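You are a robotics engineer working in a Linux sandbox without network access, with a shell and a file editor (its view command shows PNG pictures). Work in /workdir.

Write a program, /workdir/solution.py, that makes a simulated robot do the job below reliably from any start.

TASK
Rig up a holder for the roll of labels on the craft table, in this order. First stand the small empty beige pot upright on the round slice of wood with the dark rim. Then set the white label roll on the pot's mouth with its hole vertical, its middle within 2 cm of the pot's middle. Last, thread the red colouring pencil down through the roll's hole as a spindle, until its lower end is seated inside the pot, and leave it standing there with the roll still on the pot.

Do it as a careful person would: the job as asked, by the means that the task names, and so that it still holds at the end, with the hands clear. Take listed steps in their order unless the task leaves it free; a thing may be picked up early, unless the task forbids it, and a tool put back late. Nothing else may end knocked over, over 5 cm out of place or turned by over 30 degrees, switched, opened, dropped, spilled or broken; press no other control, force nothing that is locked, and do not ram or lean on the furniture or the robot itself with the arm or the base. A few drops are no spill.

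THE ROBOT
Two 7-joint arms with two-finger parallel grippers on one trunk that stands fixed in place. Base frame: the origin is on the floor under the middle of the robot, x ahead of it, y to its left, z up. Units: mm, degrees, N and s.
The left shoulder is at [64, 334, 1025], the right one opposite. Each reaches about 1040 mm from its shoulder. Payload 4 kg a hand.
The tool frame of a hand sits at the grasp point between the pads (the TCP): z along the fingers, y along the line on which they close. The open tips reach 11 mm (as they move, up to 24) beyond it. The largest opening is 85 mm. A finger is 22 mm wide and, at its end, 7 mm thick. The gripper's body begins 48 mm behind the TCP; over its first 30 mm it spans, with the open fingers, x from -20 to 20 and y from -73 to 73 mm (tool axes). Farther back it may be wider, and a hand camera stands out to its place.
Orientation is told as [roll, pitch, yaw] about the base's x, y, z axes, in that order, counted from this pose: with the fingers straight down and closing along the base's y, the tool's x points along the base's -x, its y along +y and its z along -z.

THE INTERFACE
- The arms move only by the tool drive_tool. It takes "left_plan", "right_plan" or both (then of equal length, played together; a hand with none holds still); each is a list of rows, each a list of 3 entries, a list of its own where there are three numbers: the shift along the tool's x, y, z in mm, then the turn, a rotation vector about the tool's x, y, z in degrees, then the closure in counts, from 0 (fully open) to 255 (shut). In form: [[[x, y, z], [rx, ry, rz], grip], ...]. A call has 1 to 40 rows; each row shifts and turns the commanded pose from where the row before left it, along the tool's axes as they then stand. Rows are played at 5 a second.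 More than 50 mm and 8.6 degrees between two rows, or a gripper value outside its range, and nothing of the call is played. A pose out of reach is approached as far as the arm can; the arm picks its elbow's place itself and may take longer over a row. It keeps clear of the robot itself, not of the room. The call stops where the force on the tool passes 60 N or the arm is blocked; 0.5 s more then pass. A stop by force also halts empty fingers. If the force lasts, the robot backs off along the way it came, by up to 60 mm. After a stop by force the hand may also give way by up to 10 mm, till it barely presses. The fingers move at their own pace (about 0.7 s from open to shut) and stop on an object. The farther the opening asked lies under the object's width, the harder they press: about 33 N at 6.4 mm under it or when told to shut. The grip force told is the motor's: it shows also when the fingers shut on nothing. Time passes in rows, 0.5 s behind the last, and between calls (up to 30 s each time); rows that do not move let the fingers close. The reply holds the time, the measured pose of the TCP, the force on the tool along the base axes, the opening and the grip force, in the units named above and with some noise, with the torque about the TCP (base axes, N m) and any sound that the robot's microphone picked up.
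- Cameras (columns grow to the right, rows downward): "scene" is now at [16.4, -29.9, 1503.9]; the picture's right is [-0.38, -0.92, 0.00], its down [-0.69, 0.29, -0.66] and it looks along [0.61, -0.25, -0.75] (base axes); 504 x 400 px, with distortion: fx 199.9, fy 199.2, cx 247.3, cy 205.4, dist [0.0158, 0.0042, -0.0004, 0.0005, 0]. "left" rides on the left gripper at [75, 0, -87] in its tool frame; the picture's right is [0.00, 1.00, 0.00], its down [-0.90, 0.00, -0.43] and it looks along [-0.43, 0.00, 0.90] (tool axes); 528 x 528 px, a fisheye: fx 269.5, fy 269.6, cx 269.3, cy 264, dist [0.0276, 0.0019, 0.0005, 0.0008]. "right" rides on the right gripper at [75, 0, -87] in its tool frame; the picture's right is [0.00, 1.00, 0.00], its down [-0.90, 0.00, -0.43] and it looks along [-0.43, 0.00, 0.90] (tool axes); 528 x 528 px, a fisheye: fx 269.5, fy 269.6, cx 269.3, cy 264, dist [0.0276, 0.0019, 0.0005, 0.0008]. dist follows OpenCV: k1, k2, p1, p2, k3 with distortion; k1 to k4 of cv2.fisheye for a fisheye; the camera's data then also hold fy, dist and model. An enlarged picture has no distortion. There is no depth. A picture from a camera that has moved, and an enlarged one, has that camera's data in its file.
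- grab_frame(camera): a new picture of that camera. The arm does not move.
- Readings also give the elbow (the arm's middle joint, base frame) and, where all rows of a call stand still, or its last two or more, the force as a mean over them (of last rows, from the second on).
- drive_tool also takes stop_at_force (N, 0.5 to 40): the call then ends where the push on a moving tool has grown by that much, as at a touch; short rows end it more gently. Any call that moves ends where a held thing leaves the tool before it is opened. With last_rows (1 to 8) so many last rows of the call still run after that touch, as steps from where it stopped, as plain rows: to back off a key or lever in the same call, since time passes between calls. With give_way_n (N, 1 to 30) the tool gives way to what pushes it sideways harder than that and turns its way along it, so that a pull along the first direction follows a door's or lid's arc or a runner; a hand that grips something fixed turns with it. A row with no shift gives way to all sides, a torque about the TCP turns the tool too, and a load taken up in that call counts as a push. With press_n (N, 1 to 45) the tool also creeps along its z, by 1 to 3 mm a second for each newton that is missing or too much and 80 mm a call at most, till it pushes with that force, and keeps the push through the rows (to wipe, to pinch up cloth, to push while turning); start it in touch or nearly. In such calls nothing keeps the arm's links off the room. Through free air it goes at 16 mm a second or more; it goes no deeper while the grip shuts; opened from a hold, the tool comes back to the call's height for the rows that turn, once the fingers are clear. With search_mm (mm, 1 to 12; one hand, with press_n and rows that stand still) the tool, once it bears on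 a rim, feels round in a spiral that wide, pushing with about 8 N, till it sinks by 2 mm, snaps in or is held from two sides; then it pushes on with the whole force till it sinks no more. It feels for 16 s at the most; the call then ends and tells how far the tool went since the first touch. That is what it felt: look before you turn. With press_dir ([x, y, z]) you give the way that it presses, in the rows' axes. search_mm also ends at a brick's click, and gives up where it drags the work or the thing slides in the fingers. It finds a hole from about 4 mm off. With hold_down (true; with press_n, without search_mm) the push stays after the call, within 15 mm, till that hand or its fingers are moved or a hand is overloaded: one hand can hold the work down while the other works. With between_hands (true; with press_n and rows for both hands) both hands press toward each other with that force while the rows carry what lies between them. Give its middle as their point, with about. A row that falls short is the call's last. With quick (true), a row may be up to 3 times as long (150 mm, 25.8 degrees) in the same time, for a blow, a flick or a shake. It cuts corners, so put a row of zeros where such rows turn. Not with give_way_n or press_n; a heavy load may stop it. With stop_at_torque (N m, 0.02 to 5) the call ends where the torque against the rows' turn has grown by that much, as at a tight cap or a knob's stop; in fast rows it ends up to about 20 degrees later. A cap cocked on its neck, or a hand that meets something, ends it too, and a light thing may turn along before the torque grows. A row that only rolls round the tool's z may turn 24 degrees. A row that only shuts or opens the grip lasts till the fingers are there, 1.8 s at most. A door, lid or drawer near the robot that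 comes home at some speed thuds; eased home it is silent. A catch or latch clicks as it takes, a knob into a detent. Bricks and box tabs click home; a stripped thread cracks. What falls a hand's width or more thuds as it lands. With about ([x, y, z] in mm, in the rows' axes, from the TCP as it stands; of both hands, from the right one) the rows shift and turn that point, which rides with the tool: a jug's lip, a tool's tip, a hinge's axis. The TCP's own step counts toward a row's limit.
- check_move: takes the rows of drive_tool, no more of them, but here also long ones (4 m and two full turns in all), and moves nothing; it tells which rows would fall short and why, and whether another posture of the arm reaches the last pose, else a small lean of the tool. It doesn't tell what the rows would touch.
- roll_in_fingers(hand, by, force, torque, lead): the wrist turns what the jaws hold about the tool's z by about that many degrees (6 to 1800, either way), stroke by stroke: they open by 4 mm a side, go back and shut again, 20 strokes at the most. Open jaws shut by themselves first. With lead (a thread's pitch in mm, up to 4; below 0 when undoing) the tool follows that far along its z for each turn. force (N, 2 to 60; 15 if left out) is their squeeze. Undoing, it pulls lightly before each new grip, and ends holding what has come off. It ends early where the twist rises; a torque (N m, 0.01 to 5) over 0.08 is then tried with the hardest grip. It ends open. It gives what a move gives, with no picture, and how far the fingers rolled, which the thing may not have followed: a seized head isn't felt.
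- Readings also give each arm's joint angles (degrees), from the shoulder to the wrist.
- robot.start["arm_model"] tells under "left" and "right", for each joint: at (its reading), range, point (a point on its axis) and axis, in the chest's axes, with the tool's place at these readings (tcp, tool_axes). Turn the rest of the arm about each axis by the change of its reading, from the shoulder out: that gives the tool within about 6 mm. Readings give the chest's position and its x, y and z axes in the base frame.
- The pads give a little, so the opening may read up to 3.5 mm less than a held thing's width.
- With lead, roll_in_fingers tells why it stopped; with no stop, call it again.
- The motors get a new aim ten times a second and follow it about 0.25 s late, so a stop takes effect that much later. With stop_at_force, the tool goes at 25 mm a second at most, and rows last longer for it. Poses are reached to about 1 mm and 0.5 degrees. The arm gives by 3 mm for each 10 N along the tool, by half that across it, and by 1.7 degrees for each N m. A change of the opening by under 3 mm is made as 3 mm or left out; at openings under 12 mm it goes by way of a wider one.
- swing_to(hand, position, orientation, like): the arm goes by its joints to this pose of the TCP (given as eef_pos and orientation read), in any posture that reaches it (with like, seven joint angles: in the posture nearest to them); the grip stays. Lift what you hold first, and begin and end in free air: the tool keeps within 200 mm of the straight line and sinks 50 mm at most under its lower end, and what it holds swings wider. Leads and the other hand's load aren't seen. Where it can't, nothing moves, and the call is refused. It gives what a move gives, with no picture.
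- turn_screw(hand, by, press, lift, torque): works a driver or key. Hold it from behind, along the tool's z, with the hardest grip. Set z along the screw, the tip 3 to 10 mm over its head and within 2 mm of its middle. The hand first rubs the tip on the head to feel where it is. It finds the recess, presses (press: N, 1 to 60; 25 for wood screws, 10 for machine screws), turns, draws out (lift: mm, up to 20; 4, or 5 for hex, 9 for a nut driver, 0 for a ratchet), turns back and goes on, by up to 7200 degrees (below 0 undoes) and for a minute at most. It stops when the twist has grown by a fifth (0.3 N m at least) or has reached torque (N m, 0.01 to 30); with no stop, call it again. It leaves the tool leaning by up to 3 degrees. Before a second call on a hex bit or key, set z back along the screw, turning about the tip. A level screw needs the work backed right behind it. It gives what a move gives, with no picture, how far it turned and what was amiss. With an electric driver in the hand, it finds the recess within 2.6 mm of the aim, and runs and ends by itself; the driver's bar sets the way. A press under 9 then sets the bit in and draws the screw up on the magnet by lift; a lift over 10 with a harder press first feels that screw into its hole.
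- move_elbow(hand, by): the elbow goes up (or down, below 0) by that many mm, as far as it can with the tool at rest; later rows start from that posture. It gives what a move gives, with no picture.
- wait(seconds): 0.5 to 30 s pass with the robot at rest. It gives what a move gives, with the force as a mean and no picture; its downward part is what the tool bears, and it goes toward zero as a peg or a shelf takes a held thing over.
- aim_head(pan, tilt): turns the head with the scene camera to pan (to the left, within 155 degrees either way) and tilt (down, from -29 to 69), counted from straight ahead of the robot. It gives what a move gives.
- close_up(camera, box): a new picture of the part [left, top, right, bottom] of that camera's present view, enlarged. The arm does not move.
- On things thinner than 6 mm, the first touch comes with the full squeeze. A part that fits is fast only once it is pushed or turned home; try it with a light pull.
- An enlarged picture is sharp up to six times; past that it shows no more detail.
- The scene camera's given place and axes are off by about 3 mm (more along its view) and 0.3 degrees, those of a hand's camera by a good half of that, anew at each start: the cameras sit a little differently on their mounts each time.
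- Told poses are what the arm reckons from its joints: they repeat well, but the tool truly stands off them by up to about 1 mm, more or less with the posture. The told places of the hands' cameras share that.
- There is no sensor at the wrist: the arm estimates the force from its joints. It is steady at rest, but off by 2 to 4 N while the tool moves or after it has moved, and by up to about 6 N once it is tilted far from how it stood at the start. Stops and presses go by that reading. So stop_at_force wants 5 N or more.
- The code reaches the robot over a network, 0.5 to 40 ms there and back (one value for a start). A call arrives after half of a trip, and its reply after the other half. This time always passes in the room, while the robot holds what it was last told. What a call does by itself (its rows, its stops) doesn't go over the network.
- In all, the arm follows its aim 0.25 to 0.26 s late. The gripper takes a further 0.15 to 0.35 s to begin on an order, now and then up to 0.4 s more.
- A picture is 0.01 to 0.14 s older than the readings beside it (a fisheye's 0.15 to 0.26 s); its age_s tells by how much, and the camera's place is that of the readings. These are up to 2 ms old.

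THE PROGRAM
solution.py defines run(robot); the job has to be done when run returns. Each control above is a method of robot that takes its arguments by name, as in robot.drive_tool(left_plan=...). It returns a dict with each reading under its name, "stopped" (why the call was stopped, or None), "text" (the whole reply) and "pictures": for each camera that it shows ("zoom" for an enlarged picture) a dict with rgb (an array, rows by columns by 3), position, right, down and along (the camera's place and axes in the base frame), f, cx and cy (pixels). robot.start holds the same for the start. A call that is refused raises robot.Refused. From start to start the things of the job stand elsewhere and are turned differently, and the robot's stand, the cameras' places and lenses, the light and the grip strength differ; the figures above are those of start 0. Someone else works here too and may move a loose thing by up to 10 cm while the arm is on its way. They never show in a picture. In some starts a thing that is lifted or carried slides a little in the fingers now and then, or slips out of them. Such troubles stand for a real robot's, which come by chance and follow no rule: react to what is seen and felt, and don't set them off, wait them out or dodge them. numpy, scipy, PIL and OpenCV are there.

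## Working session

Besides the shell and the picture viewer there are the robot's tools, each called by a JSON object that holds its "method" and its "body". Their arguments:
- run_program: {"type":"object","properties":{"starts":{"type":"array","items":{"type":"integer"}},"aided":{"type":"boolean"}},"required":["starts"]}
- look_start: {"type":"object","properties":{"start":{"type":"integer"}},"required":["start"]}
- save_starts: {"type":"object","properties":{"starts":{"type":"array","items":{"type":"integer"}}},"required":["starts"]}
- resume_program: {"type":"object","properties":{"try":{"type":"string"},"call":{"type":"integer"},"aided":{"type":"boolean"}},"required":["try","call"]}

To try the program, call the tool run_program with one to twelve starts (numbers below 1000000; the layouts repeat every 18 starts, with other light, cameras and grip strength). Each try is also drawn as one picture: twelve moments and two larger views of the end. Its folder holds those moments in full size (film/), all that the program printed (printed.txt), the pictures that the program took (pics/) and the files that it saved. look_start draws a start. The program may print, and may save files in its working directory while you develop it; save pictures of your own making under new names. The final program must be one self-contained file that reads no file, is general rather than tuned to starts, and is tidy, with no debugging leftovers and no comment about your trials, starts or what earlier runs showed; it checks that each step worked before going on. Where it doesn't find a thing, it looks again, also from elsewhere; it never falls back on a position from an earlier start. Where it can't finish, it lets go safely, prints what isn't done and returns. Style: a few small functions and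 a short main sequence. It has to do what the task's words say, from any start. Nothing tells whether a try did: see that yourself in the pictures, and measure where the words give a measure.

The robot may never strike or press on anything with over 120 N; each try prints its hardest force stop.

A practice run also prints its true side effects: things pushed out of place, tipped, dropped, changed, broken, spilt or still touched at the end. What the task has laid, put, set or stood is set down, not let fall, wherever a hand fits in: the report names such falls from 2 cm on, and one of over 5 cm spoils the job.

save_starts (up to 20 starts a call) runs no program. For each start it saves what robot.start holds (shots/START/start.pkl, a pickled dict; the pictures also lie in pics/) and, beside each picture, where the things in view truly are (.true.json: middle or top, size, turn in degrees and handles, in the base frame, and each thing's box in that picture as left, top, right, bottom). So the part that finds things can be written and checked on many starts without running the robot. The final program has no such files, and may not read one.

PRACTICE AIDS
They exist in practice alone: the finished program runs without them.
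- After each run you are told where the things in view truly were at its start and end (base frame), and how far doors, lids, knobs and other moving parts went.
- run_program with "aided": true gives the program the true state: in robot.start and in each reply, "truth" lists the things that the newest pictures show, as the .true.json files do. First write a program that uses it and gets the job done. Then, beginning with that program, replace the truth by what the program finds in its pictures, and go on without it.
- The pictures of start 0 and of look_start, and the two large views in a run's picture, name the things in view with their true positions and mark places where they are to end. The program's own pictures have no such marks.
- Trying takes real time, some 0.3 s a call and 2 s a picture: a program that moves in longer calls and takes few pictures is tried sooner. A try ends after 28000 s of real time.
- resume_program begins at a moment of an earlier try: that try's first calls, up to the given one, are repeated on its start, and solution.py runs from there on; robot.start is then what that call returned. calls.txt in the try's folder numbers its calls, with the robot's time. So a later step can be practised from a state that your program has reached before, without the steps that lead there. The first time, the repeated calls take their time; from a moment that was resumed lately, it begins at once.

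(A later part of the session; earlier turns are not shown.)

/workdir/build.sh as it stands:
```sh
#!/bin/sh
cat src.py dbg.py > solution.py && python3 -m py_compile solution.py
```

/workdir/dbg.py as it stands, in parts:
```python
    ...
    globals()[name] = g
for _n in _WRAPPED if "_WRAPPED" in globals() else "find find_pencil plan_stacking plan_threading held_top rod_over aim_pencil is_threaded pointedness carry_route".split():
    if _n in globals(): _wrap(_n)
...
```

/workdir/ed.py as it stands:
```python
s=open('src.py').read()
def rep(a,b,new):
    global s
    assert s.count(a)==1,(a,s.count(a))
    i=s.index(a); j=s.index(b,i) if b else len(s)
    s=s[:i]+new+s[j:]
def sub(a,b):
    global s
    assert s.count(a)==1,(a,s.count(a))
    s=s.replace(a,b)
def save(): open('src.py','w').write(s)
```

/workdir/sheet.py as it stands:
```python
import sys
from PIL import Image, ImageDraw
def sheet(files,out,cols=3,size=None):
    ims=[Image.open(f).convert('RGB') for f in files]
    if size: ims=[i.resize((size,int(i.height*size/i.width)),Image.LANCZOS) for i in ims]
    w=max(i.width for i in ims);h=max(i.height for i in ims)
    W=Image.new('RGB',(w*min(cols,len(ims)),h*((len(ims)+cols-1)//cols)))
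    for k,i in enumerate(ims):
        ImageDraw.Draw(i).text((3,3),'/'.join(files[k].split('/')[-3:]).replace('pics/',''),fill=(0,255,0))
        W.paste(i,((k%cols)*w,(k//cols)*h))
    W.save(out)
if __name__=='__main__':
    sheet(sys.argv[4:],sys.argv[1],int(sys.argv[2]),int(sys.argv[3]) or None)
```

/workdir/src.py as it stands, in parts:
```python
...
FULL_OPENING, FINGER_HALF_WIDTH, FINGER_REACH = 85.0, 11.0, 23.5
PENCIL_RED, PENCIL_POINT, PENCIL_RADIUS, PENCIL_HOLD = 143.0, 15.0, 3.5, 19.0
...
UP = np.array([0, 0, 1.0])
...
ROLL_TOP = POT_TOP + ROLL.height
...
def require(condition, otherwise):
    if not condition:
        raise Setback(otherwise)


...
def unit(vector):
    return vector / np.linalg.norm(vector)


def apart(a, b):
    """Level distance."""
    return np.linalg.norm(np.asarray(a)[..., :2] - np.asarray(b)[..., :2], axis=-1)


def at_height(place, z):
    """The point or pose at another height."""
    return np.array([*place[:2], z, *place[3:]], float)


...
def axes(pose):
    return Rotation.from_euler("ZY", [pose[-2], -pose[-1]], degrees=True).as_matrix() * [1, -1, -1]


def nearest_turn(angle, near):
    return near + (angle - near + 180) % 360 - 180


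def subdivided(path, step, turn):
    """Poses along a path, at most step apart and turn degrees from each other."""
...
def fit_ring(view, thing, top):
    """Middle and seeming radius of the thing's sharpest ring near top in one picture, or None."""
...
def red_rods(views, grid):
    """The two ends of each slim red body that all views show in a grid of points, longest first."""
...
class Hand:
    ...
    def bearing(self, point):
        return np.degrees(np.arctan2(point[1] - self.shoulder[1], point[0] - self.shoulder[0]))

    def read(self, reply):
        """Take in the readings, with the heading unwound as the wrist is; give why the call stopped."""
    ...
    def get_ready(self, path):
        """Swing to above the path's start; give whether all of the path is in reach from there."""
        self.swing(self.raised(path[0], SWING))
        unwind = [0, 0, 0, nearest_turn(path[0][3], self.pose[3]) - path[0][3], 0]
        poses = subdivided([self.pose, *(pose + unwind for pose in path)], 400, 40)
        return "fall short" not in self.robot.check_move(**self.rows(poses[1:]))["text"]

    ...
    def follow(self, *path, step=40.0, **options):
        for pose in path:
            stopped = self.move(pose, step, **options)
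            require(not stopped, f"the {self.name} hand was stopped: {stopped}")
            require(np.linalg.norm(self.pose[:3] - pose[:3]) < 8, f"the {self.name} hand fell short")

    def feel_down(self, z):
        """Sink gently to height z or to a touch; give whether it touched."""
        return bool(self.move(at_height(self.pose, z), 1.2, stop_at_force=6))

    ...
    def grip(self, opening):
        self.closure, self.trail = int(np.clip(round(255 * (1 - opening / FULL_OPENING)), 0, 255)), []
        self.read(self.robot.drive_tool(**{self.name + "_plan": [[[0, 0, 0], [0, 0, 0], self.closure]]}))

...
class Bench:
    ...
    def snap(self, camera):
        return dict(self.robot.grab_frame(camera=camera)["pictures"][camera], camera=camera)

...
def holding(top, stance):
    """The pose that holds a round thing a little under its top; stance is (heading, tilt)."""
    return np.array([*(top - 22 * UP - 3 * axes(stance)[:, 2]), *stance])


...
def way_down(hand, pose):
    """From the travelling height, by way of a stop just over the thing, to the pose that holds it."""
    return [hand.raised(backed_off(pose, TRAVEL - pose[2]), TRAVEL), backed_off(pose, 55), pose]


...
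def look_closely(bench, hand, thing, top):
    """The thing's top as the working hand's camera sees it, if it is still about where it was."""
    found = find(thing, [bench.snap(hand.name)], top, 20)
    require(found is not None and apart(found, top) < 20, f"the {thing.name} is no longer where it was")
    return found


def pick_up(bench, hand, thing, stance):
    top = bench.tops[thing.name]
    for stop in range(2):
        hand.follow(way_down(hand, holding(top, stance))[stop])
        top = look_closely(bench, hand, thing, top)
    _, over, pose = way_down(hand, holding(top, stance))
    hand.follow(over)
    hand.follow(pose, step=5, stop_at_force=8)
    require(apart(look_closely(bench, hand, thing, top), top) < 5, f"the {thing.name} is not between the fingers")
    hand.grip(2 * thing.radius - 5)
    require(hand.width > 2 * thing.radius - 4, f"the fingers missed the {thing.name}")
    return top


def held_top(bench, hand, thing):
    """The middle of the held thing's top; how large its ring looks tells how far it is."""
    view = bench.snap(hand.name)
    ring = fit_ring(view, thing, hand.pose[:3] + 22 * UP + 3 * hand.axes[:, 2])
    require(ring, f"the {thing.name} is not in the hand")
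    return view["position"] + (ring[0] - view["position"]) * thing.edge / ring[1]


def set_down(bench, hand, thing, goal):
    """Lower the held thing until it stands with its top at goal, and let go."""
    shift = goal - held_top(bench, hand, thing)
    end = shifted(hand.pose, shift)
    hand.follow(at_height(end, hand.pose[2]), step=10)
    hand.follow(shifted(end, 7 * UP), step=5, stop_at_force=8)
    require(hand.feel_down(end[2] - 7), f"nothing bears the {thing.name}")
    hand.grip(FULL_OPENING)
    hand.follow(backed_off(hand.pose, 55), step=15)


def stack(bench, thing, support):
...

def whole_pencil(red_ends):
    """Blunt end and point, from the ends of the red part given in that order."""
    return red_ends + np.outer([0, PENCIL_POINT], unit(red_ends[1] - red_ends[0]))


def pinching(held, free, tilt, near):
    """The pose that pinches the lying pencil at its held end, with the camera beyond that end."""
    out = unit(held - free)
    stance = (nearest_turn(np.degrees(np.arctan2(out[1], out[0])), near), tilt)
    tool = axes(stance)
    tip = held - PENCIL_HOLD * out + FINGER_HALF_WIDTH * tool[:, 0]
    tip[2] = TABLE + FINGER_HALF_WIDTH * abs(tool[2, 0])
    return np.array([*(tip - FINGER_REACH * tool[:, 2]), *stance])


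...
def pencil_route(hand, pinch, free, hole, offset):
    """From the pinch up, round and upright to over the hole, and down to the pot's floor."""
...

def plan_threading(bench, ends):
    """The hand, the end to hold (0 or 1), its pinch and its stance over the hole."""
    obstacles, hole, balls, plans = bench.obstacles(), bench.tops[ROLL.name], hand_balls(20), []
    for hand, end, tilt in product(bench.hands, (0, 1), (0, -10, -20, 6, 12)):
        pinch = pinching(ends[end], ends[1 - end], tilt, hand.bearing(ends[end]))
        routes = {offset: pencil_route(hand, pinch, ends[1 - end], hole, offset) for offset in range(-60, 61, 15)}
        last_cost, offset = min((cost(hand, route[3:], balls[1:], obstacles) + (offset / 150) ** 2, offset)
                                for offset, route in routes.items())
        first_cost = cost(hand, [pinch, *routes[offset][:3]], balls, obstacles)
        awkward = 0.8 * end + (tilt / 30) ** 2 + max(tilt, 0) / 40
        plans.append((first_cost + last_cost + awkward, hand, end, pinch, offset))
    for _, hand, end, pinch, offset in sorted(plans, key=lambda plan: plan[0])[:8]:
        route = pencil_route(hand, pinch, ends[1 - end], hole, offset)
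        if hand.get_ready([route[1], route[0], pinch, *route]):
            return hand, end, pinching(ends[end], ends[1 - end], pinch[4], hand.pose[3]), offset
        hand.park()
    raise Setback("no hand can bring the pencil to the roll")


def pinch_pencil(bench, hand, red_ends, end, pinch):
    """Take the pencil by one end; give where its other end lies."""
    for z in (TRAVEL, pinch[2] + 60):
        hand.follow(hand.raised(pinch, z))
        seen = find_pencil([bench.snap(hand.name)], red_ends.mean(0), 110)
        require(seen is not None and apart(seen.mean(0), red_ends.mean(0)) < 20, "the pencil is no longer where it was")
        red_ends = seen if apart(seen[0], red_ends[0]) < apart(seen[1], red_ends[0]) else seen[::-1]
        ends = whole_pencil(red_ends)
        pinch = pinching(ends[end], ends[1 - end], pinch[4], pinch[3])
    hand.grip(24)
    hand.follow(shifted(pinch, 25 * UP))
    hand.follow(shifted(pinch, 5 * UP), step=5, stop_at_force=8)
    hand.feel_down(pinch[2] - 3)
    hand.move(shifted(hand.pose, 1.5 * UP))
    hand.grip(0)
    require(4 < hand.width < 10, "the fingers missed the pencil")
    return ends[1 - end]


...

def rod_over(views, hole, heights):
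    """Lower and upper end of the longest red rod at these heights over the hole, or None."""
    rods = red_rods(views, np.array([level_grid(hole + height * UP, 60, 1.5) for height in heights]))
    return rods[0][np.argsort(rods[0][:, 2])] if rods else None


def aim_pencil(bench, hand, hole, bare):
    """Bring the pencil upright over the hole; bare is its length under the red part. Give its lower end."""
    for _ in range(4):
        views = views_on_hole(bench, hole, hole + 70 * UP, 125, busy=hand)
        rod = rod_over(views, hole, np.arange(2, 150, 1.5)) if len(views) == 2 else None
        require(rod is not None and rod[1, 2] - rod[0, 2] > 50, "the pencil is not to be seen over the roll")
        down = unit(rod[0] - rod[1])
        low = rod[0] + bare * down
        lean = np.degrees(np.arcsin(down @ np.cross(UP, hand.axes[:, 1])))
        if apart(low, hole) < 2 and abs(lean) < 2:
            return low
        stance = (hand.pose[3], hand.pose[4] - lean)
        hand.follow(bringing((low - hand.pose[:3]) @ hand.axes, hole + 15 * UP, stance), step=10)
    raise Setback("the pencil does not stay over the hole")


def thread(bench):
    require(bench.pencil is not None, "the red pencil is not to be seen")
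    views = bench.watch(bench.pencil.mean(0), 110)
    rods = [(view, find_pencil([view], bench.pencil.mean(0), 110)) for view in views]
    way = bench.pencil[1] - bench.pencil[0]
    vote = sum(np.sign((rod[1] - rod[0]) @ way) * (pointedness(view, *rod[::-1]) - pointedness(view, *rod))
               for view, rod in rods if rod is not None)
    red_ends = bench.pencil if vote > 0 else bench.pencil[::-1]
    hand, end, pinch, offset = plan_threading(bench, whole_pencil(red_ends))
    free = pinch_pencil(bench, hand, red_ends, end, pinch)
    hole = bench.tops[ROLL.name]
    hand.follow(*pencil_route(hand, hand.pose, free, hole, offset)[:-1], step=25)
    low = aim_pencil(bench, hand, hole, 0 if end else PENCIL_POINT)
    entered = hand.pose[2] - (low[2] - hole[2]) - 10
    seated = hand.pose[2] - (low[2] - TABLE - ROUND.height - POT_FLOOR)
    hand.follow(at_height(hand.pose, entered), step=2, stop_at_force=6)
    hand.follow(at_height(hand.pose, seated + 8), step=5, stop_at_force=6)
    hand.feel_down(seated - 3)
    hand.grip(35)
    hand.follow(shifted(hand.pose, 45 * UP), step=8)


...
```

```bash
cd /workdir && python3 - <<'E'
exec(open('ed.py').read())
sub("""        unwind = [0, 0, 0, nearest_turn(path[0][3], self.pose[3]) - path[0][3], 0]
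        poses = subdivided([self.pose, *(pose + unwind for pose in path)], 400, 40)
""","""        poses = subdivided([self.pose, *path], 400, 40)
""")
sub("tilt, hand.bearing(ends[end]))","tilt, hand.bearing(ends[end]) - 25 * hand.side)")
sub("return hand, end, pinching(ends[end], ends[1 - end], pinch[4], hand.pose[3]), offset","return hand, end, pinch, offset")
rep("def whole_pencil","def pinching",'''def pencil_ends(red_ends, end):
    """The end to hold and the free one, given the red part's ends, the blunt one first.

    Of a held point only the base counts, so that the fingers get enough of the shaft.
    """
    ends = red_ends + np.outer([0, 5 if end else PENCIL_POINT], unit(red_ends[1] - red_ends[0]))
    return ends[end], ends[1 - end]


''')
sub("def plan_threading(bench, ends):","def plan_threading(bench, red_ends):")
sub("""        pinch = pinching(ends[end], ends[1 - end], tilt, hand.bearing(ends[end]) - 25 * hand.side)
        routes = {offset: pencil_route(hand, pinch, ends[1 - end], hole, offset) for offset in range(-60, 61, 15)}
""","""        held, free = pencil_ends(red_ends, end)
        pinch = pinching(held, free, tilt, hand.bearing(held) - 25 * hand.side)
        routes = {offset: pencil_route(hand, pinch, free, hole, offset) for offset in range(-60, 61, 15)}
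""")
sub("route = pencil_route(hand, pinch, ends[1 - end], hole, offset)","route = pencil_route(hand, pinch, pencil_ends(red_ends, end)[1], hole, offset)")
sub("""        ends = whole_pencil(red_ends)
        pinch = pinching(ends[end], ends[1 - end], pinch[4], pinch[3])
""","""        held, free = pencil_ends(red_ends, end)
        pinch = pinching(held, free, pinch[4], pinch[3])
""")
sub("    return ends[1 - end]\n","    return free\n")
sub("plan_threading(bench, whole_pencil(red_ends))","plan_threading(bench, red_ends)")
rep("def rod_over","def aim_pencil",'''def rod_over(views, hole, hand):
    """Lower and upper end of the red rod that hangs over the hole between the hand's pads, or None."""
    across = hand.axes[:, 1]
    foot = hole + (hand.pose[:3] - hole) @ across * across
    steps = np.meshgrid(np.arange(-70, 70.1), np.arange(-5, 5.1), np.arange(2, 150.0), indexing="ij")
    rods = red_rods(views, foot + np.stack(steps, -1) @ np.array([np.cross(UP, across), across, UP]))
    return rods[0][np.argsort(rods[0][:, 2])] if rods else None


''')
sub("rod = rod_over(views, hole, np.arange(2, 150, 1.5)) if len(views) == 2 else None","rod = rod_over(views, hole, hand) if views else None")
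sub("""    hand.follow(at_height(hand.pose, entered), step=2, stop_at_force=6)
    hand.follow(at_height(hand.pose, seated + 8), step=5, stop_at_force=6)
    hand.feel_down(seated - 3)
""","""    lowest = ROLL_TOP + 2 + FINGER_HALF_WIDTH + max(-FINGER_REACH * hand.axes[2, 2], 20 * hand.axes[2, 2])
    hand.follow(at_height(hand.pose, entered), step=2, stop_at_force=6)
    hand.follow(at_height(hand.pose, max(seated, lowest) + 8), step=5, stop_at_force=6)
    hand.feel_down(max(seated - 3, lowest))
""")
save()
E
sed -i 's/"find find_pencil plan_stacking plan_threading held_top rod_over aim_pencil is_threaded pointedness carry_route"/"find find_pencil plan_stacking plan_threading held_top rod_over aim_pencil is_threaded pointedness"/' dbg.py
./build.sh; wc -l src.py
```

```text
713 src.py
```

{"method": "run_program", "body": {"starts": [0], "aided": true}}

```text
start 0: the program ran to its end; ended at 431 s after 185 calls; force stops 0; side effects: none; picture: runs/006_start0/film.png
truly, at the start (base frame, mm): stir stick pot middle [874.0, -225.0, 900.0], turned -111.0 degrees; wood round middle [669.0, -209.0, 864.0], turned -174.0 degrees; label roll middle [425.0, -78.0, 890.0], turned 43.0 degrees; colouring pencil middle [600.0, -68.0, 863.0], turned 11.0 degrees; pencil sharpener crank middle [323.0, 70.0, 954.0], turned to 0.0 degrees (shut 0.0, open 360.0); pencil sharpener middle [390.0, 70.0, 922.0], turned 0.0 degrees; gold foil seal middle [360.0, 220.0, 874.0], turned -180.0 degrees; gold foil seal middle [420.0, 220.0, 874.0], turned -180.0 degrees; foil seal rack middle [420.0, 220.0, 867.0], turned -180.0 degrees; gold foil seal middle [480.0, 220.0, 874.0], turned -180.0 degrees; colouring pencil middle [589.0, 53.0, 863.0],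 turned -180.0 degrees; colouring pencil middle [589.0, 81.0, 863.0], turned -180.0 degrees
truly, at the end (base frame, mm): stir stick pot middle [872.0, -162.0, 900.0], turned -110.0 degrees; wood round middle [669.0, -209.0, 864.0], turned -174.0 degrees; label roll middle [425.0, -78.0, 890.0], turned 43.0 degrees; colouring pencil middle [600.0, -68.0, 863.0], turned 11.0 degrees; seal embosser lever middle [390.0, 465.0, 993.0], turned to -0.0 degrees (shut 0.0, open 55.0); seal embosser middle [390.0, 420.0, 888.0], turned 0.0 degrees; roller embosser crank middle [730.0, 306.0, 995.0], turned to 0.0 degrees (shut 0.0, open 360.0); roller embosser roller middle [730.0, 420.0, 923.0], turned to -0.0 degrees (shut 0.0, open 360.0); roller embosser middle [730.0, 420.0, 927.0], turned 90.0 degrees; gold foil seal middle [420.0, 220.0, 874.0], turned -180.0 degrees; gold foil seal middle [480.0, 220.0, 874.0], turned -180.0 degrees; foil seal rack middle [420.0, 220.0, 867.0], turned -180.0 degrees; gold foil seal middle [360.0, 220.0, 874.0], turned -180.0 degrees
truly, parts that move: pencil sharpener crank turns from 0 (shut) to 360 (open) degrees: 0 at the start, 0 to 0 on the way, 0 at the end; seal embosser lever turns from 0 (shut) to 55 (open) degrees: -0 at the start, -0 to -0 on the way, -0 at the end; roller embosser crank turns from 0 (shut) to 360 (open) degrees: 0 at the start, 0 to 0 on the way, 0 at the end; roller embosser roller turns from 0 (shut) to 360 (open) degrees: -0 at the start, -0 to -0 on the way, -0 at the end
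Setback: the pot is no longer where it was
Setback: the pot is no longer where it was
Setback: the pot is no longer where it was
Setback: the pot is no longer where it was
Setback: the pot is no longer where it was
Setback: the pot is no longer where it was
Not done: 0
```

```bash
cd /workdir && sed -n 34,100p runs/006_start0/log.txt | sed "s/\['scene', 'left', 'right', 'left', 'left', 'right', 'right'\]/7v/" | grep -v "close_up\|swing_to l" | cut -c1-200; ls runs/006_start0/pics | grep png | tr '\n' ' '
```

```text
[  61.2] #24 swing_to r [644.7, -216.0, 1149.7] [0.1, 39.8, -168.8] q [-33, 23, -65, 86, 38, 48, -28] F [-1.8, -1.8, -0.3] w 85.1 0.0   
[  61.2] #25 check_move right every row is in reach
[  61.2] plan_stacking ['.', 'pot', 'wood round', '.'] -> ['right', [7.3, 40], [11.0, 40]]
[  62.8] #26 drive_tool r [644.8, -214.9, 1059.9] [0.2, 40.2, -168.7] q [-28, 24, -55, 98, 47, 33, -39] F [0.1, -1.7, 0.9] w 85.1 0.0   
[  62.8] #27 grab_frame {'camera': 'right'}
[  62.8] find ['wood round', ['right'], [669.5, -210.9, 868.0], 20] -> [669.1, -206.9, 868.0]
[  65.2] #28 drive_tool r [846.9, -230.2, 1059.9] [-0.4, 40.1, -172.9] q [-12, 50, -50, 54, 51, 51, -25] F [-0.5, -2.4, -0.2] w 85.1 0.1   
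[  65.2] #29 grab_frame {'camera': 'right'}
[  65.2] find ['pot', ['right'], [873.1, -225.5, 940.0], 20] -> [875.5, -222.5, 940.0]
[  66.7] #30 drive_tool r [863.9, -223.7, 975.8] [0.2, 40.0, -172.9] q [-10, 55, -44, 58, 55, 42, -31] F [-0.8, -2.1, -0.1] w 85.1 0.0   
[  66.7]       TRUE stir stick pot [872.0, -162.0, 900.0] -110.0 0 [860.0, 940.0]
[  66.7] #31 grab_frame {'camera': 'right'}
[  66.7] find ['pot', ['right'], [875.5, -222.5, 940.0], 20] -> None
[  68.7] #32 drive_tool r [864.4, -223.6, 1045.1] [0.1, 40.0, -173.0] q [-9, 53, -48, 50, 52, 52, -24] F [0.0, -1.7, 0.1] w 85.1 0.2   
[  70.2] #33 drive_tool r [854.3, -225.0, 1150.0] [0.1, 40.0, -173.0] q [-4, 50, -50, 33, 47, 67, -15] F [0.0, -1.7, -0.8] w 85.1 0.0   
[  71.0] #34 drive_tool r [854.2, -225.2, 1150.3] [0.2, 40.1, -173.0] q [-4, 50, -50, 33, 47, 67, -15] F [-0.1, -1.7, -0.8] w 85.1 0.0   
[  77.2] #35 swing_to r [450.0, -469.8, 1220.5] [0.2, 57.7, -120.1] q [-88, 28, -55, 77, -35, 92, 95] F [-2.7, -1.4, 0.0] w 85.1 0.1   
[  84.8] #40 grab_frame {'camera': 'left'}
[  88.3] #42 grab_frame {'camera': 'left'}
[  89.1] #43 drive_tool l [640.0, 130.3, 1170.3] [0.2, 20.0, 164.9] q [2, 33, -41, 48, 28, 85, -17] F [-0.2, 2.3, 1.0] w 85.1 0.0   
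[ 103.0] #45 swing_to r [400.1, -129.8, 1169.7] [0.2, 19.7, -164.6] q [-47, 15, -102, 88, 27, 80, -39] F [-0.1, -1.6, 0.6] w 85.1 0.0   
[ 103.0] #46 grab_frame {'camera': 'right'}
[ 106.5] #47 swing_to r [640.5, -129.8, 1169.9] [0.1, 19.9, -164.9] q [3, 33, -41, 48, 28, 86, -17] F [-1.2, -0.8, 0.5] w 85.1 0.1   
[ 106.5] #48 grab_frame {'camera': 'right'}
[ 107.2] #49 drive_tool r [640.0, -129.8, 1170.2] [0.1, 19.9, -164.9] q [3, 33, -41, 48, 28, 86, -17] F [-1.6, -1.2, 0.1] w 85.1 0.1   
[ 113.6] #50 swing_to r [449.7, -469.9, 1220.2] [-0.3, 57.8, -120.2] q [-88, 28, -56, 76, -35, 92, 95] F [-1.5, 0.1, -0.1] w 85.1 0.0   
[ 113.6] find_pencil [7v, [660.0, 0.0], 450] -> [[678.0, -50.1, 863.5], [540.6, -78.2, 863.5]]
[ 113.6] find ['label roll', 7v, [660.0, 0.0, 1008.0], 450] -> None
[ 113.6] find ['label roll', 7v, [660.0, 0.0, 920.0], 450] -> [425.6, -78.6, 920.0]
[ 113.6] find ['pot', 7v, [660.0, 0.0, 944.0], 450] -> [871.7, -161.7, 944.0]
[ 113.6] find ['wood round', 7v, [871.7, -161.7, 868.0], 50] -> None
[ 113.6] find ['wood round', 7v, [660.0, 0.0, 868.0], 450] -> [670.1, -210.6, 868.0]
[ 126.5] #51 swing_to r [645.5, -215.1, 1149.7] [0.0, 39.9, -169.0] q [-33, 23, -64, 86, 38, 48, -28] F [-0.7, -2.3, 0.7] w 85.1 0.0   
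[ 126.5] #52 check_move right every row is in reach
[ 126.5] plan_stacking ['.', 'pot', 'wood round', '.'] -> ['right', [11.7, 40], [11.1, 40]]
[ 128.0] #53 drive_tool r [645.0, -215.5, 1060.3] [0.0, 39.9, -169.0] q [-28, 25, -56, 98, 48, 34, -39] F [-1.1, -2.8, 0.7] w 85.1 0.0   
[ 128.0] #54 grab_frame {'camera': 'right'}
[ 128.0] find ['wood round', ['right'], [670.1, -210.6, 868.0], 20] -> [669.3, -207.1, 868.0]
[ 130.4] #55 drive_tool r [846.4, -166.7, 1060.7] [0.0, 40.3, -168.5] q [-6, 51, -49, 51, 51, 52, -24] F [-0.5, -0.6, -0.3] w 85.1 0.1   
[ 130.4] #56 grab_frame {'camera': 'right'}
[ 130.4] find ['pot', ['right'], [871.7, -161.7, 940.0], 20] -> [872.8, -159.0, 940.0]
[ 132.0] #57 drive_tool r [860.3, -161.3, 975.3] [0.0, 40.0, -168.0] q [-5, 56, -46, 56, 56, 43, -29] F [-0.5, -1.4, 0.6] w 85.1 0.1   
[ 132.0] #58 grab_frame {'camera': 'right'}
[ 132.0] find ['pot', ['right'], [872.8, -159.0, 940.0], 20] -> [871.8, -158.7, 940.0]
[ 132.9] #59 drive_tool r [860.3, -161.4, 975.8] [0.0, 40.0, -168.0] q [-5, 56, -46, 56, 56, 43, -29] F [-0.4, -1.5, 0.6] w 85.1 0.1   
[ 137.1] #60 drive_tool r [870.4, -159.2, 920.2] [0.0, 39.9, -168.5] q [-4, 60, -43, 57, 59, 38, -33] F [0.1, -2.0, 0.6] w 85.1 0.0 {'stop_at_force': 8}  
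[ 137.1] #61 grab_frame {'camera': 'right'}
[ 137.1] find ['pot', ['right'], [871.8, -158.7, 940.0], 20] -> None
[ 139.0] #62 drive_tool r [870.6, -159.2, 990.3] [0.0, 40.0, -168.5] q [-4, 57, -46, 51, 54, 46, -26] F [-0.2, -2.2, -0.9] w 85.1 0.0   
[ 141.2] #63 drive_tool r [851.4, -163.4, 1149.3] [0.0, 39.9, -168.5] q [1, 52, -51, 30, 48, 68, -13] F [0.1, -1.8, -1.1] w 85.1 0.1   
[ 141.9] #64 drive_tool r [851.4, -163.4, 1149.4] [0.0, 40.0, -168.5] q [1, 52, -51, 30, 48, 68, -13] F [-0.1, -1.8, -1.2] w 85.1 0.1   
[ 148.1] #65 swing_to r [449.9, -470.1, 1219.7] [-0.5, 57.8, -120.6] q [-88, 28, -55, 77, -35, 92, 95] F [-1.1, 0.2, 1.1] w 85.1 0.0   
[ 155.7] #70 grab_frame {'camera': 'left'}
[ 159.2] #72 grab_frame {'camera': 'left'}
[ 160.0] #73 drive_tool l [640.1, 129.8, 1170.5] [0.0, 19.9, 165.0] q [3, 33, -41, 48, 28, 86, -17] F [0.3, 0.0, -0.1] w 85.1 0.1   
000_left.png 000_right.png 000_scene.png 008_scene.png 009_left.png 010_right.png 011_zoom.png 012_zoom.png 013_zoom.png 016_left.png 018_left.png 024_right.png 026_right.png 034_right.png 036_right.png 039_right.png 045_zoom.png 046_zoom.png 047_zoom.png 050_left.png 052_left.png 058_right.png 060_right.png 068_right.png 070_right.png 072_right.png 076_right.png 082_zoom.png 083_zoom.png 084_zoom.png 086_left.png 089_left.png 094_right.png 096_right.png 104_right.png 106_right.png 108_right.png 112_right.png 118_zoom.png 119_zoom.png 120_zoom.png 122_left.png 124_left.png 130_right.png 132_right.png 139_right.png 141_right.png 143_right.png 146_right.png 152_zoom.png 153_zoom.png 154_zoom.png 156_left.png 159_left.png 163_right.png 166_right.png 173_right.png 175_right.png 177_right.png 180_right.png 186_zoom.png 187_zoom.png 188_zoom.png 190_left.png 192_left.png 197_right.png 199_right.png 206_right.png 208_right.png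 210_right.png 213_right.png 
```

```bash
cd /workdir && python3 sheet.py pics/a.png 4 450 runs/006_start0/pics/{068_right,070_right,072_right,076_right}.png
```

```text
(no output)
```

View /workdir/pics/a.png

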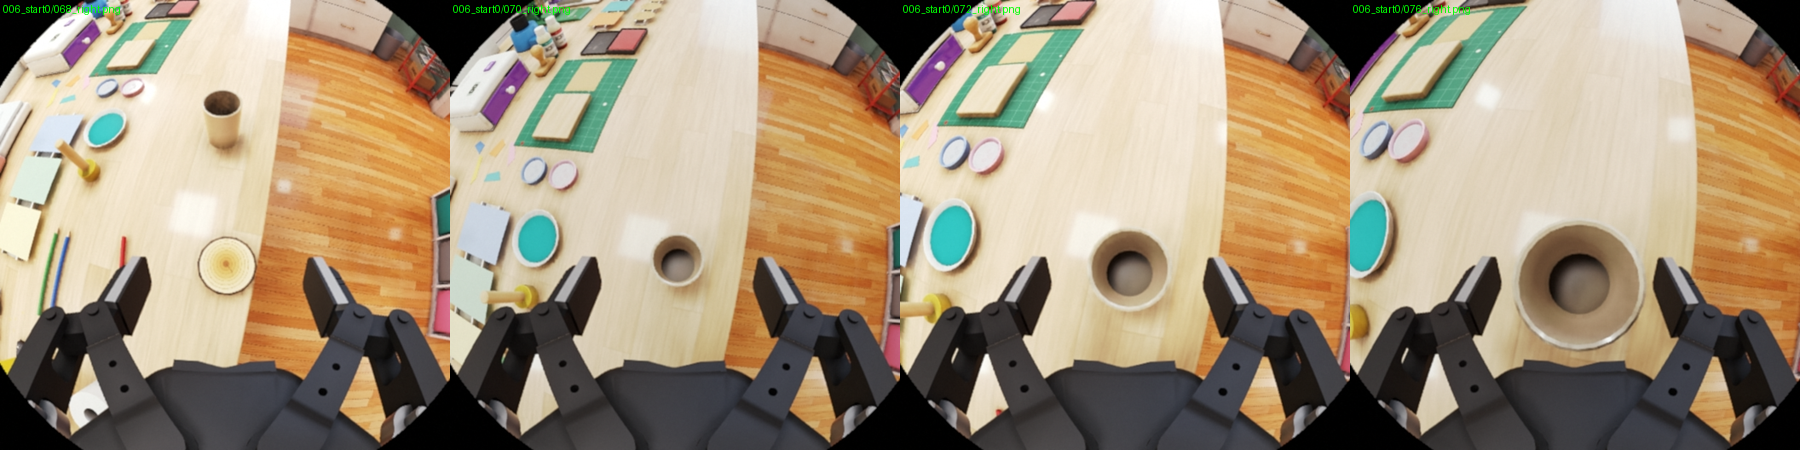

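```bash
cd /workdir && python3 - <<'E'
exec(open('ed.py').read())
rep("def pick_up(","def set_down",'''def top_in_hand(bench, hand, thing):
    """The middle of the top of the thing between the fingers; how large its ring looks tells how far it is."""
    view = bench.snap(hand.name)
    ring = fit_ring(view, thing, hand.pose[:3] + 22 * UP + 3 * hand.axes[:, 2])
    require(ring, f"the {thing.name} is not between the fingers")
    return view["position"] + (ring[0] - view["position"]) * thing.edge / ring[1]


def pick_up(bench, hand, thing, stance):
    top = bench.tops[thing.name]
    for stop in range(2):
        hand.follow(way_down(hand, holding(top, stance))[stop])
        top = look_closely(bench, hand, thing, top)
    _, over, pose = way_down(hand, holding(top, stance))
    hand.follow(over)
    hand.follow(pose, step=5, stop_at_force=8)
    seen = top_in_hand(bench, hand, thing)
    require(apart(seen, top) < 5, f"the {thing.name} is no longer where it was")
    hand.grip(2 * thing.radius - 5)
    require(hand.holds, f"the fingers missed the {thing.name}")
    return top[2] - seen[2]


''')
sub("held_top(bench, hand, thing)\n","top_in_hand(bench, hand, thing)\n")
save()
E
sed -i 's/held_top/top_in_hand/' dbg.py; ./build.sh
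cat > lg.sh <<'E'
#!/bin/sh
# compact log view: lg.sh run [from [to]]
sed -n "${2:-1},${3:-9999}p" runs/$1/log.txt | sed "s/\['scene', 'left', 'right', 'left', 'left', 'right', 'right'\]/7v/; s/drive_tool/dr/; s/\.0\b//g; s/{'stop_at_force': /{sf/" | grep -v "close_up\|grab_frame\|swing_to . \[4[045][0-9]\|swing_to . \[399\|swing_to . \[6[34][09][.0-9]*, -\?1[23]\|dr . \[6[34][09][.0-9]*, -\?1[23]" | cut -c1-${W:-190}
E
chmod +x lg.sh
```

```text
(no output)
```

{"method": "run_program", "body": {"starts": [0], "aided": true}}

```text
start 0: the program ran to its end; ended at 546 s after 238 calls; force stops 0; side effects: none; picture: runs/007_start0/film.png
truly, at the start (base frame, mm): stir stick pot middle [874.0, -225.0, 900.0], turned -111.0 degrees; wood round middle [669.0, -209.0, 864.0], turned -174.0 degrees; label roll middle [425.0, -78.0, 890.0], turned 43.0 degrees; colouring pencil middle [600.0, -68.0, 863.0], turned 11.0 degrees; pencil sharpener crank middle [323.0, 70.0, 954.0], turned to 0.0 degrees (shut 0.0, open 360.0); pencil sharpener middle [390.0, 70.0, 922.0], turned 0.0 degrees; gold foil seal middle [360.0, 220.0, 874.0], turned -180.0 degrees; gold foil seal middle [420.0, 220.0, 874.0], turned -180.0 degrees; foil seal rack middle [420.0, 220.0, 867.0], turned -180.0 degrees; gold foil seal middle [480.0, 220.0, 874.0], turned -180.0 degrees; colouring pencil middle [589.0, 53.0, 863.0], turned -180.0 degrees; colouring pencil middle [589.0, 81.0, 863.0], turned -180.0 degrees
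truly, at the end (base frame, mm): stir stick pot middle [670.0, -210.0, 908.0], turned -106.0 degrees; wood round middle [669.0, -209.0, 864.0], turned -174.0 degrees; label roll middle [413.0, -174.0, 890.0], turned 43.0 degrees; colouring pencil middle [600.0, -68.0, 863.0], turned 11.0 degrees; seal embosser lever middle [390.0, 465.0, 993.0], turned to -0.0 degrees (shut 0.0, open 55.0); seal embosser middle [390.0, 420.0, 888.0], turned 0.0 degrees; roller embosser crank middle [730.0, 306.0, 995.0], turned to 0.0 degrees (shut 0.0, open 360.0); roller embosser roller middle [730.0, 420.0, 923.0], turned to -0.0 degrees (shut 0.0, open 360.0); roller embosser middle [730.0, 420.0, 927.0], turned 90.0 degrees; gold foil seal middle [420.0, 220.0, 874.0], turned -180.0 degrees; gold foil seal middle [480.0, 220.0, 874.0], turned -180.0 degrees; foil seal rack middle [420.0, 220.0, 867.0], turned -180.0 degrees; gold foil seal middle [360.0, 220.0, 874.0], turned -180.0 degrees
truly, parts that move: pencil sharpener crank turns from 0 (shut) to 360 (open) degrees: 0 at the start, 0 to 0 on the way, 0 at the end; seal embosser lever turns from 0 (shut) to 55 (open) degrees: -0 at the start, -0 to -0 on the way, -0 at the end; roller embosser crank turns from 0 (shut) to 360 (open) degrees: 0 at the start, 0 to 0 on the way, 0 at the end; roller embosser roller turns from 0 (shut) to 360 (open) degrees: -0 at the start, -0 to -0 on the way, -0 at the end
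Setback: the label roll is no longer where it was
Setback: the pot is not to be seen
Setback: the pot is not to be seen
Setback: the pot is not to be seen
Setback: the pot is not to be seen
Not done: 1
```

```bash
cd /workdir && ./lg.sh 007_start0 84 260 | head -110
```

```text
[ 141.4] find_pencil [7v, [660, 0], 450] -> [[678, -50, 863.5], [541.6, -77.8, 863.5]]
[ 141.4] find ['label roll', 7v, [660, 0, 1008], 450] -> None
[ 141.4] find ['label roll', 7v, [660, 0, 920], 450] -> [426.3, -78.6, 920]
[ 141.4] find ['pot', 7v, [660, 0, 944], 450] -> [673.7, -213.7, 944]
[ 141.4] find ['wood round', 7v, [673.7, -213.7, 868], 50] -> [670.5, -210.7, 868]
[ 153.8] #67 swing_to l [662.5, -204.1, 1150.2] [-0.2, 40, 138.3] q [33, 48, -33, 32, 31, 64, -9] F [-1.9, 2.4, 0.4] w 85.1 0.1   
[ 153.8] #68 check_move left every row is in reach
[ 153.8] plan_stacking ['.', 'label roll', 'pot', '.'] -> ['left', [-33.1, 40], [-41.5, 40]]
[ 155.3] #69 dr l [662.9, -203.9, 1060.1] [0.2, 40.2, 138.6] q [30, 47, -31, 51, 32, 47, -16] F [-1.2, 1.4, 1.5] w 85.1 0   
[ 155.3] find ['pot', ['left'], [673.7, -213.7, 948], 20] -> [670.6, -211.6, 948]
[ 158.5] #71 dr l [400.9, -62.6, 1060.8] [-0.2, 39.8, 146.8] q [39, 9, -22, 109, 40, 32, -55] F [-1.7, 2.2, 2.4] w 85.1 0.1   
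[ 158.5] find ['label roll', ['left'], [426.3, -78.6, 920], 20] -> [425.7, -79.7, 920]
[ 160.3] #73 dr l [415.7, -73.4, 955.7] [0.4, 39.9, 147.2] q [51, 19, -7, 118, 74, 18, -91] F [-0.6, 1, 1.5] w 85.1 0.1   
[ 160.3]       TRUE label roll [412, -173, 890] 43 0 [860, 920]
[ 160.3]       TRUE label roll [412, -175, 890] 43 0 [860, 920]
[ 160.3] find ['label roll', ['left'], [425.7, -79.7, 920], 20] -> None
[ 162.3] #75 dr l [415.3, -73.3, 1025.3] [-0.1, 40.3, 146.9] q [42, 13, -18, 111, 49, 27, -65] F [-0.1, 1.3, 0.2] w 85.1 0   
[ 164] #76 dr l [415.8, -73.8, 1150] [-0.1, 40.3, 146.9] q [35, 7, -25, 94, 28, 46, -40] F [-0.4, 1.8, 1.9] w 85.1 0.1   
[ 164.7] #77 dr l [415.8, -73.9, 1149.6] [-0.1, 40.3, 146.9] q [35, 7, -25, 94, 28, 45, -40] F [-0.3, 1.8, 1.9] w 85.1 0   
[ 208.6] find_pencil [7v, [660, 0], 450] -> [[677.9, -49.9, 863.5], [541.6, -77.8, 863.5]]
[ 208.6] find ['label roll', 7v, [660, 0, 1008], 450] -> None
[ 208.6] find ['label roll', 7v, [660, 0, 920], 450] -> [412.4, -176.3, 920]
[ 208.6] find ['pot', 7v, [660, 0, 944], 450] -> [673.8, -213.4, 944]
[ 208.6] find ['wood round', 7v, [673.8, -213.4, 868], 50] -> [670.5, -210.4, 868]
[ 221.1] #94 swing_to l [662.9, -204.2, 1150.4] [-0.1, 39.9, 138.4] q [34, 48, -32, 31, 30, 65, -9] F [0.2, 2.5, 1.5] w 85.1 0.1   
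[ 221.1] #95 check_move left every row is in reach
[ 221.1] plan_stacking ['.', 'label roll', 'pot', '.'] -> ['left', [-55.2, 40], [-41.5, 40]]
[ 222.7] #96 dr l [662.7, -203.3, 1060.2] [-0.1, 39.9, 138.4] q [30, 48, -32, 50, 33, 48, -16] F [-0.4, 1, 1.8] w 85.1 0   
[ 222.7] find ['pot', ['left'], [673.8, -213.4, 948], 20] -> [670.1, -211.8, 948]
[ 225.6] #98 dr l [394.9, -150.9, 1058.7] [0.3, 40.2, 125.1] q [27, 18, -36, 101, 29, 26, -25] F [0.3, 1, 1.6] w 85.1 0.1   
[ 225.6] find ['label roll', ['left'], [412.4, -176.3, 920], 20] -> [412.4, -177.1, 920]
[ 227.2] #100 dr l [406.2, -168.4, 955.1] [-0.1, 40.2, 124.9] q [43, 26, -16, 108, 49, 10, -46] F [-1.3, 1, 1.4] w 85.1 0.1   
[ 227.2] find ['label roll', ['left'], [412.4, -177.1, 920], 20] -> [412, -176.9, 920]
[ 228.2] #102 dr l [405.2, -167, 956.2] [0.2, 39.7, 124.7] q [41, 26, -19, 107, 48, 11, -44] F [0.2, 0.4, 2] w 85.1 0.1   
[ 232.5] #103 dr l [411, -175.3, 899.4] [-0.3, 40, 124.4] q [58, 32, 4, 110, 51, -2, -51] F [-0.4, 1.7, 1.8] w 85.1 0 {sf8}  
[ 232.5] top_in_hand ['.', 'left', 'label roll'] -> [412.2, -176.4, 924.6]
[ 233.7] #105 dr l [411, -175.2, 899.6] [-0.3, 40, 124.9] q [59, 32, 5, 110, 50, -2, -51] F [-1, 1.2, 1.1] w 71.3 19.6   
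[ 233.7]       TRUE label roll [412, -175, 890] 44 0 [860, 920]
[ 234.8] #106 dr l [411.1, -175.3, 923.1] [-0.3, 40, 124.9] q [52, 29, -5, 108, 51, 4, -50] F [-0.9, 1.9, -1] w 71.3 19.5   
[ 234.8]       TRUE label roll [412, -175, 914] 44 0 [884, 944]
[ 237.6] #107 dr l [564.5, -196.9, 921.8] [0.4, 40.1, 133] q [32, 43, -23, 84, 45, 18, -35] F [-0.4, 1.9, -0.7] w 71.3 19   
[ 237.6]       TRUE label roll [565, -197, 912] 51 1 [882, 942]
[ 239.5] #108 dr l [565, -196.2, 1006.3] [-0.1, 40, 133.2] q [29, 39, -31, 78, 39, 31, -27] F [-0.9, 1.8, -1.8] w 71.3 19.5   
[ 239.5]       TRUE label roll [566, -196, 997] 52 0 [967, 1027]
[ 239.5]       TRUE label roll [565, -196, 997] 52 0 [966, 1027]
[ 239.5] find ['pot', ['scene', 'right'], [670.1, -211.8, 948], 110] -> None
[ 242.2] #111 dr l [564.5, -197, 921.1] [-0.1, 40, 132.7] q [32, 44, -23, 84, 46, 19, -36] F [-0.8, 1.7, 0.1] w 71.3 19.2   
[ 242.2]       TRUE label roll [565, -197, 912] 51 0 [881, 942]
[ 246.1] #112 dr l [411, -174.6, 923.4] [0, 40.2, 125.2] q [52, 29, -4, 109, 49, 3, -48] F [-0.4, 0.5, -0.5] w 71.3 18.6   
[ 246.1]       TRUE label roll [412, -175, 914] 44 0 [884, 944]
[ 253.4] #113 dr l [411, -175.5, 899.5] [-0.2, 40.2, 125] q [59, 32, 5, 110, 48, -3, -49] F [-1, 2.4, 4] w 71.3 19.5 {sf6}  
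[ 253.4]       TRUE label roll [412, -175, 890] 44 0 [860, 920]
[ 255.4] #114 dr l [410.9, -175.4, 899.4] [-0.3, 40.1, 125] q [59, 32, 5, 110, 48, -3, -49] F [-1.2, 2.5, 1.2] w 85.1 0.1   
[ 257.3] #115 dr l [411.3, -174.9, 968.1] [0.6, 40.2, 125.5] q [40, 26, -21, 105, 45, 13, -41] F [-2, 1.5, 1.5] w 85.1 0   
[ 259.4] #116 dr l [410.7, -175.8, 1149.1] [-0.3, 40, 124.9] q [24, 20, -44, 83, 27, 45, -20] F [-0.4, 2, 0.9] w 85.1 0.1   
[ 260.2] #117 dr l [410.8, -175.7, 1149.6] [-0.3, 40, 124.9] q [24, 20, -44, 83, 26, 45, -20] F [-0.2, 1.4, 0.8] w 85.1 0   
[ 303.1] find_pencil [7v, [660, 0], 450] -> [[678, -49.9, 863.5], [540.9, -78, 863.5]]
[ 303.1] find ['label roll', 7v, [660, 0, 1008], 450] -> None
[ 303.1] find ['label roll', 7v, [660, 0, 920], 450] -> [411.7, -176.2, 920]
[ 303.1] find ['pot', 7v, [660, 0, 944], 450] -> [673.1, -213.4, 944]
[ 303.1] find ['wood round', 7v, [673.1, -213.4, 868], 50] -> [669.8, -210.4, 868]
[ 315.5] #134 swing_to l [661.8, -203.4, 1150.1] [-0.1, 40, 138.2] q [33, 48, -33, 32, 30, 64, -9] F [-0.5, 1, 1.3] w 85.1 0   
[ 315.5] #135 check_move left every row is in reach
[ 315.5] plan_stacking ['.', 'label roll', 'pot', '.'] -> ['left', [-40.2, 40], [-41.6, 40]]
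[ 317.1] #136 dr l [662.2, -204.2, 1059.7] [-0.1, 40, 138.2] q [30, 47, -30, 50, 32, 48, -15] F [-0.4, 1.1, 1.2] w 85.1 0.2   
[ 317.1] find ['pot', ['left'], [673.1, -213.4, 948], 20] -> [670.6, -211.8, 948]
[ 320.1] #138 dr l [388.5, -158, 1061.2] [0.1, 40.1, 140.3] q [48, 17, -21, 98, 42, 35, -55] F [-0.7, 0.9, 1.3] w 85.1 0.2   
[ 320.1] find ['label roll', ['left'], [411.7, -176.2, 920], 20] -> [412.4, -176.5, 920]
[ 322] #140 dr l [402.6, -169, 954.5] [0.1, 40, 139.9] q [58, 26, -7, 106, 61, 20, -76] F [0.8, 2.8, 1.3] w 85.1 0.1   
[ 322] find ['label roll', ['left'], [412.4, -176.5, 920], 20] -> [412.5, -176.5, 920]
[ 322.9] #142 dr l [403.9, -169.2, 955.6] [0.1, 40, 139.9] q [57, 26, -7, 106, 61, 20, -76] F [0.6, 2.5, 1.6] w 85.1 0   
[ 327.1] #143 dr l [411.3, -175.3, 900.2] [0.1, 40, 139.9] q [66, 32, 6, 108, 79, 11, -97] F [-0.5, 2, -0.5] w 85.1 0.1 {sf8}  
[ 327.1] top_in_hand ['.', 'left', 'label roll'] -> [412.3, -176.1, 924.5]
[ 328.4] #145 dr l [411.2, -175.3, 900.1] [0.1, 39.9, 139.9] q [66, 32, 6, 108, 79, 11, -97] F [-0.7, 2, -0.3] w 71.6 19.5   
[ 329.6] #146 dr l [411.5, -175.2, 922.9] [0.1, 39.9, 139.8] q [61, 30, -1, 106, 70, 15, -86] F [-0.9, 0.8, -1] w 71.6 18.6   
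[ 329.6]       TRUE label roll [412, -175, 913] 44 0 [883, 943]
[ 332.3] #147 dr l [564.8, -196.5, 922.7] [-0.4, 40.2, 138.6] q [36, 43, -21, 84, 55, 22, -51] F [-1.3, 2, -0.4] w 71.6 19.2   
[ 332.3]       TRUE label roll [565, -196, 913] 43 0 [882, 943]
[ 334] #148 dr l [565.6, -196.7, 1006.3] [0, 39.8, 138.9] q [30, 40, -33, 77, 47, 35, -40] F [-0.4, 1.4, -0.3] w 71 17.9   
[ 334]       TRUE label roll [565, -196, 995] 40 0 [965, 1026]
[ 334] find ['pot', ['scene', 'right'], [670.6, -211.8, 948], 110] -> None
[ 336.7] #151 dr l [564.7, -196.2, 921.8] [0, 39.7, 138.9] q [35, 43, -22, 84, 54, 23, -50] F [-0.8, 1.6, 0] w 71 17.7   
[ 336.7]       TRUE label roll [565, -195, 911] 40 0 [881, 942]
[ 340.6] #152 dr l [411.9, -175.5, 922.7] [0.2, 40.1, 139.9] q [63, 30, 1, 107, 69, 14, -85] F [-1.1, 0.9, -1.5] w 71 17.6   
[ 340.6]       TRUE label roll [412, -175, 912] 41 1 [882, 943]
[ 347.1] #153 dr l [411.9, -175.9, 900.4] [-0.3, 40.5, 139.6] q [68, 33, 9, 108, 82, 10, -101] F [-1.8, 1.8, 0.8] w 71 17.7 {sf6} stopped in row 30 (left hand): the force on the tool changed
[ 347.1]       TRUE label roll [412, -175, 890] 41 0 [860, 920]
[ 348.2] #154 dr l [411.7, -175.1, 900.4] [-0.3, 40.5, 139.6] q [69, 32, 9, 108, 83, 10, -101] F [-1.1, 2.1, 0.6] w 85.1 0   
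[ 350.2] #155 dr l [411.2, -175.1, 970.1] [0.2, 40.2, 139.9] q [54, 26, -11, 103, 58, 22, -71] F [-1.2, -0.2, 0.7] w 85.1 0   
[ 352.3] #156 dr l [410.8, -174.8, 1149.6] [0.2, 40.2, 139.9] q [43, 18, -27, 82, 33, 49, -40] F [-0.7, 0.5, 0.1] w 85.1 0.1   
[ 353] #157 dr l [410.8, -174.7, 1149.7] [0.1, 40.2, 139.8] q [43, 18, -27, 82, 33, 49, -40] F [-0.7, 0.5, 0] w 85.1 0   
[ 397.5] find_pencil [7v, [660, 0], 450] -> [[678, -49.9, 863.5], [541.6, -77.9, 863.5]]
[ 397.5] find ['label roll', 7v, [660, 0, 1008], 450] -> None
[ 397.5] find ['label roll', 7v, [660, 0, 920], 450] -> [411.6, -175.2, 920]
[ 397.5] find ['pot', 7v, [660, 0, 944], 450] -> [673.2, -213.5, 944]
[ 397.5] find ['wood round', 7v, [673.2, -213.5, 868], 50] -> [669.8, -210.4, 868]
[ 410.3] #174 swing_to l [661.9, -204.2, 1149.9] [-0.3, 39.9, 138.3] q [34, 48, -32, 32, 30, 65, -9] F [-0.2, 1.5, 1.7] w 85.1 0   
[ 410.3] #175 check_move left every row is in reach
[ 410.3] plan_stacking ['.', 'label roll', 'pot', '.'] -> ['left', [-40.2, 40], [-41.6, 40]]
[ 411.9] #176 dr l [662.9, -204, 1060.7] [0.2, 40.2, 138.6] q [30, 47, -30, 51, 31, 47, -15] F [-1.6, 0.9, 1.4] w 85.1 0   
[ 411.9] find ['pot', ['left'], [673.2, -213.5, 948], 20] -> [670.5, -211.7, 948]
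[ 414.9] #178 dr l [388.7, -155.2, 1060.2] [0.3, 40.1, 139.8] q [47, 17, -22, 99, 42, 34, -54] F [0.3, 1.7, 1.1] w 85.1 0   
[ 414.9] find ['label roll', ['left'], [411.6, -175.2, 920], 20] -> [412.4, -176.1, 920]
```

```bash
cd /workdir && ls runs/007_start0/pics | grep png | sed -n 45,70p | tr '\n' ' '; ./lg.sh 007_start0 55 84 | tail -22
```

```text
147_zoom.png 148_zoom.png 151_left.png 153_left.png 158_right.png 160_right.png 167_left.png 169_left.png 171_left.png 174_left.png 180_zoom.png 181_zoom.png 191_zoom.png 192_zoom.png 193_zoom.png 196_left.png 198_left.png 202_right.png 205_right.png 212_left.png 214_left.png 216_left.png 219_left.png 224_zoom.png 225_zoom.png 235_zoom.png [  80.4]       TRUE stir stick pot [774, -216, 957] -108 0 [917, 997]
[  81.3] #38 dr r [771.8, -214.6, 978.1] [0.1, 39.9, -170.6] q [-15, 43, -43, 82, 59, 33, -42] F [0.5, -1.1, -1.2] w 55.1 19.2   
[  81.3]       TRUE stir stick pot [773, -216, 957] -108 0 [917, 997]
[  81.3]       TRUE stir stick pot [773, -215, 957] -108 0 [917, 997]
[  81.3] find ['wood round', ['scene', 'left'], [669.2, -206.9, 868], 110] -> [669.8, -212, 868]
[  83.6] #41 dr r [667.3, -206.9, 977.8] [-0.1, 40.1, -169] q [-16, 30, -40, 103, 63, 23, -56] F [0, -1.9, -1.9] w 55.1 18.8   
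[  83.6]       TRUE stir stick pot [668, -208, 957] -106 0 [917, 997]
[  83.6] top_in_hand ['.', 'right', 'pot'] -> [668.2, -204.9, 999.7]
[  84.5] #43 dr r [667.6, -209.3, 977] [-0.1, 40, -169.1] q [-17, 30, -40, 103, 63, 23, -55] F [-0.3, -1.6, -1] w 55.1 19.9   
[  84.5]       TRUE stir stick pot [669, -210, 956] -106 0 [916, 997]
[  88.1] #44 dr r [668.6, -209, 934.3] [-0.1, 40, -169.1] q [-9, 32, -28, 106, 75, 15, -69] F [-0.8, -1.9, -1.6] w 55.1 19.3 {sf8}  
[  88.1]       TRUE stir stick pot [670, -210, 914] -106 0 [873, 954]
[  90.8] #45 dr r [669.1, -209.2, 928.9] [0, 40.1, -169] q [-7, 32, -26, 106, 77, 14, -72] F [-2.2, -2.2, 0.8] w 55.1 19.7 {sf6} stopped in row 11 (right hand): the force on the tool changed
[  90.8]       TRUE stir stick pot [670, -210, 908] -106 0 [868, 948]
[  91.9] #46 dr r [669.1, -209.2, 928.9] [-0.1, 40.1, -169] q [-7, 32, -26, 106, 77, 14, -72] F [-1.7, -2, 0.7] w 85.1 0.1   
[  93.9] #47 dr r [659.6, -211.3, 983.9] [0, 40.1, -169] q [-17, 29, -40, 104, 61, 22, -53] F [-1, -1.3, -1.3] w 85.1 0   
[  95.8] #48 dr r [659.2, -210.9, 1054.4] [0.6, 40.1, -168.6] q [-24, 26, -52, 96, 48, 33, -39] F [-0.2, -2.7, -0.9] w 85.1 0.1   
[  97.3] #49 dr r [659.5, -210.7, 1149.6] [0, 40.2, -169] q [-29, 24, -61, 83, 38, 48, -28] F [0.2, -2.2, -0.9] w 85.1 0.2   
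[  98] #50 dr r [659.5, -210.8, 1149.2] [0, 40.1, -169] q [-29, 24, -61, 83, 38, 48, -28] F [0.1, -2.3, -0.8] w 85.1 0.1   
```

```bash
cd /workdir && python3 sheet.py pics/a.png 4 450 runs/007_start0/pics/{174_left,180_zoom,181_zoom,191_zoom}.png
```

```text
(no output)
```

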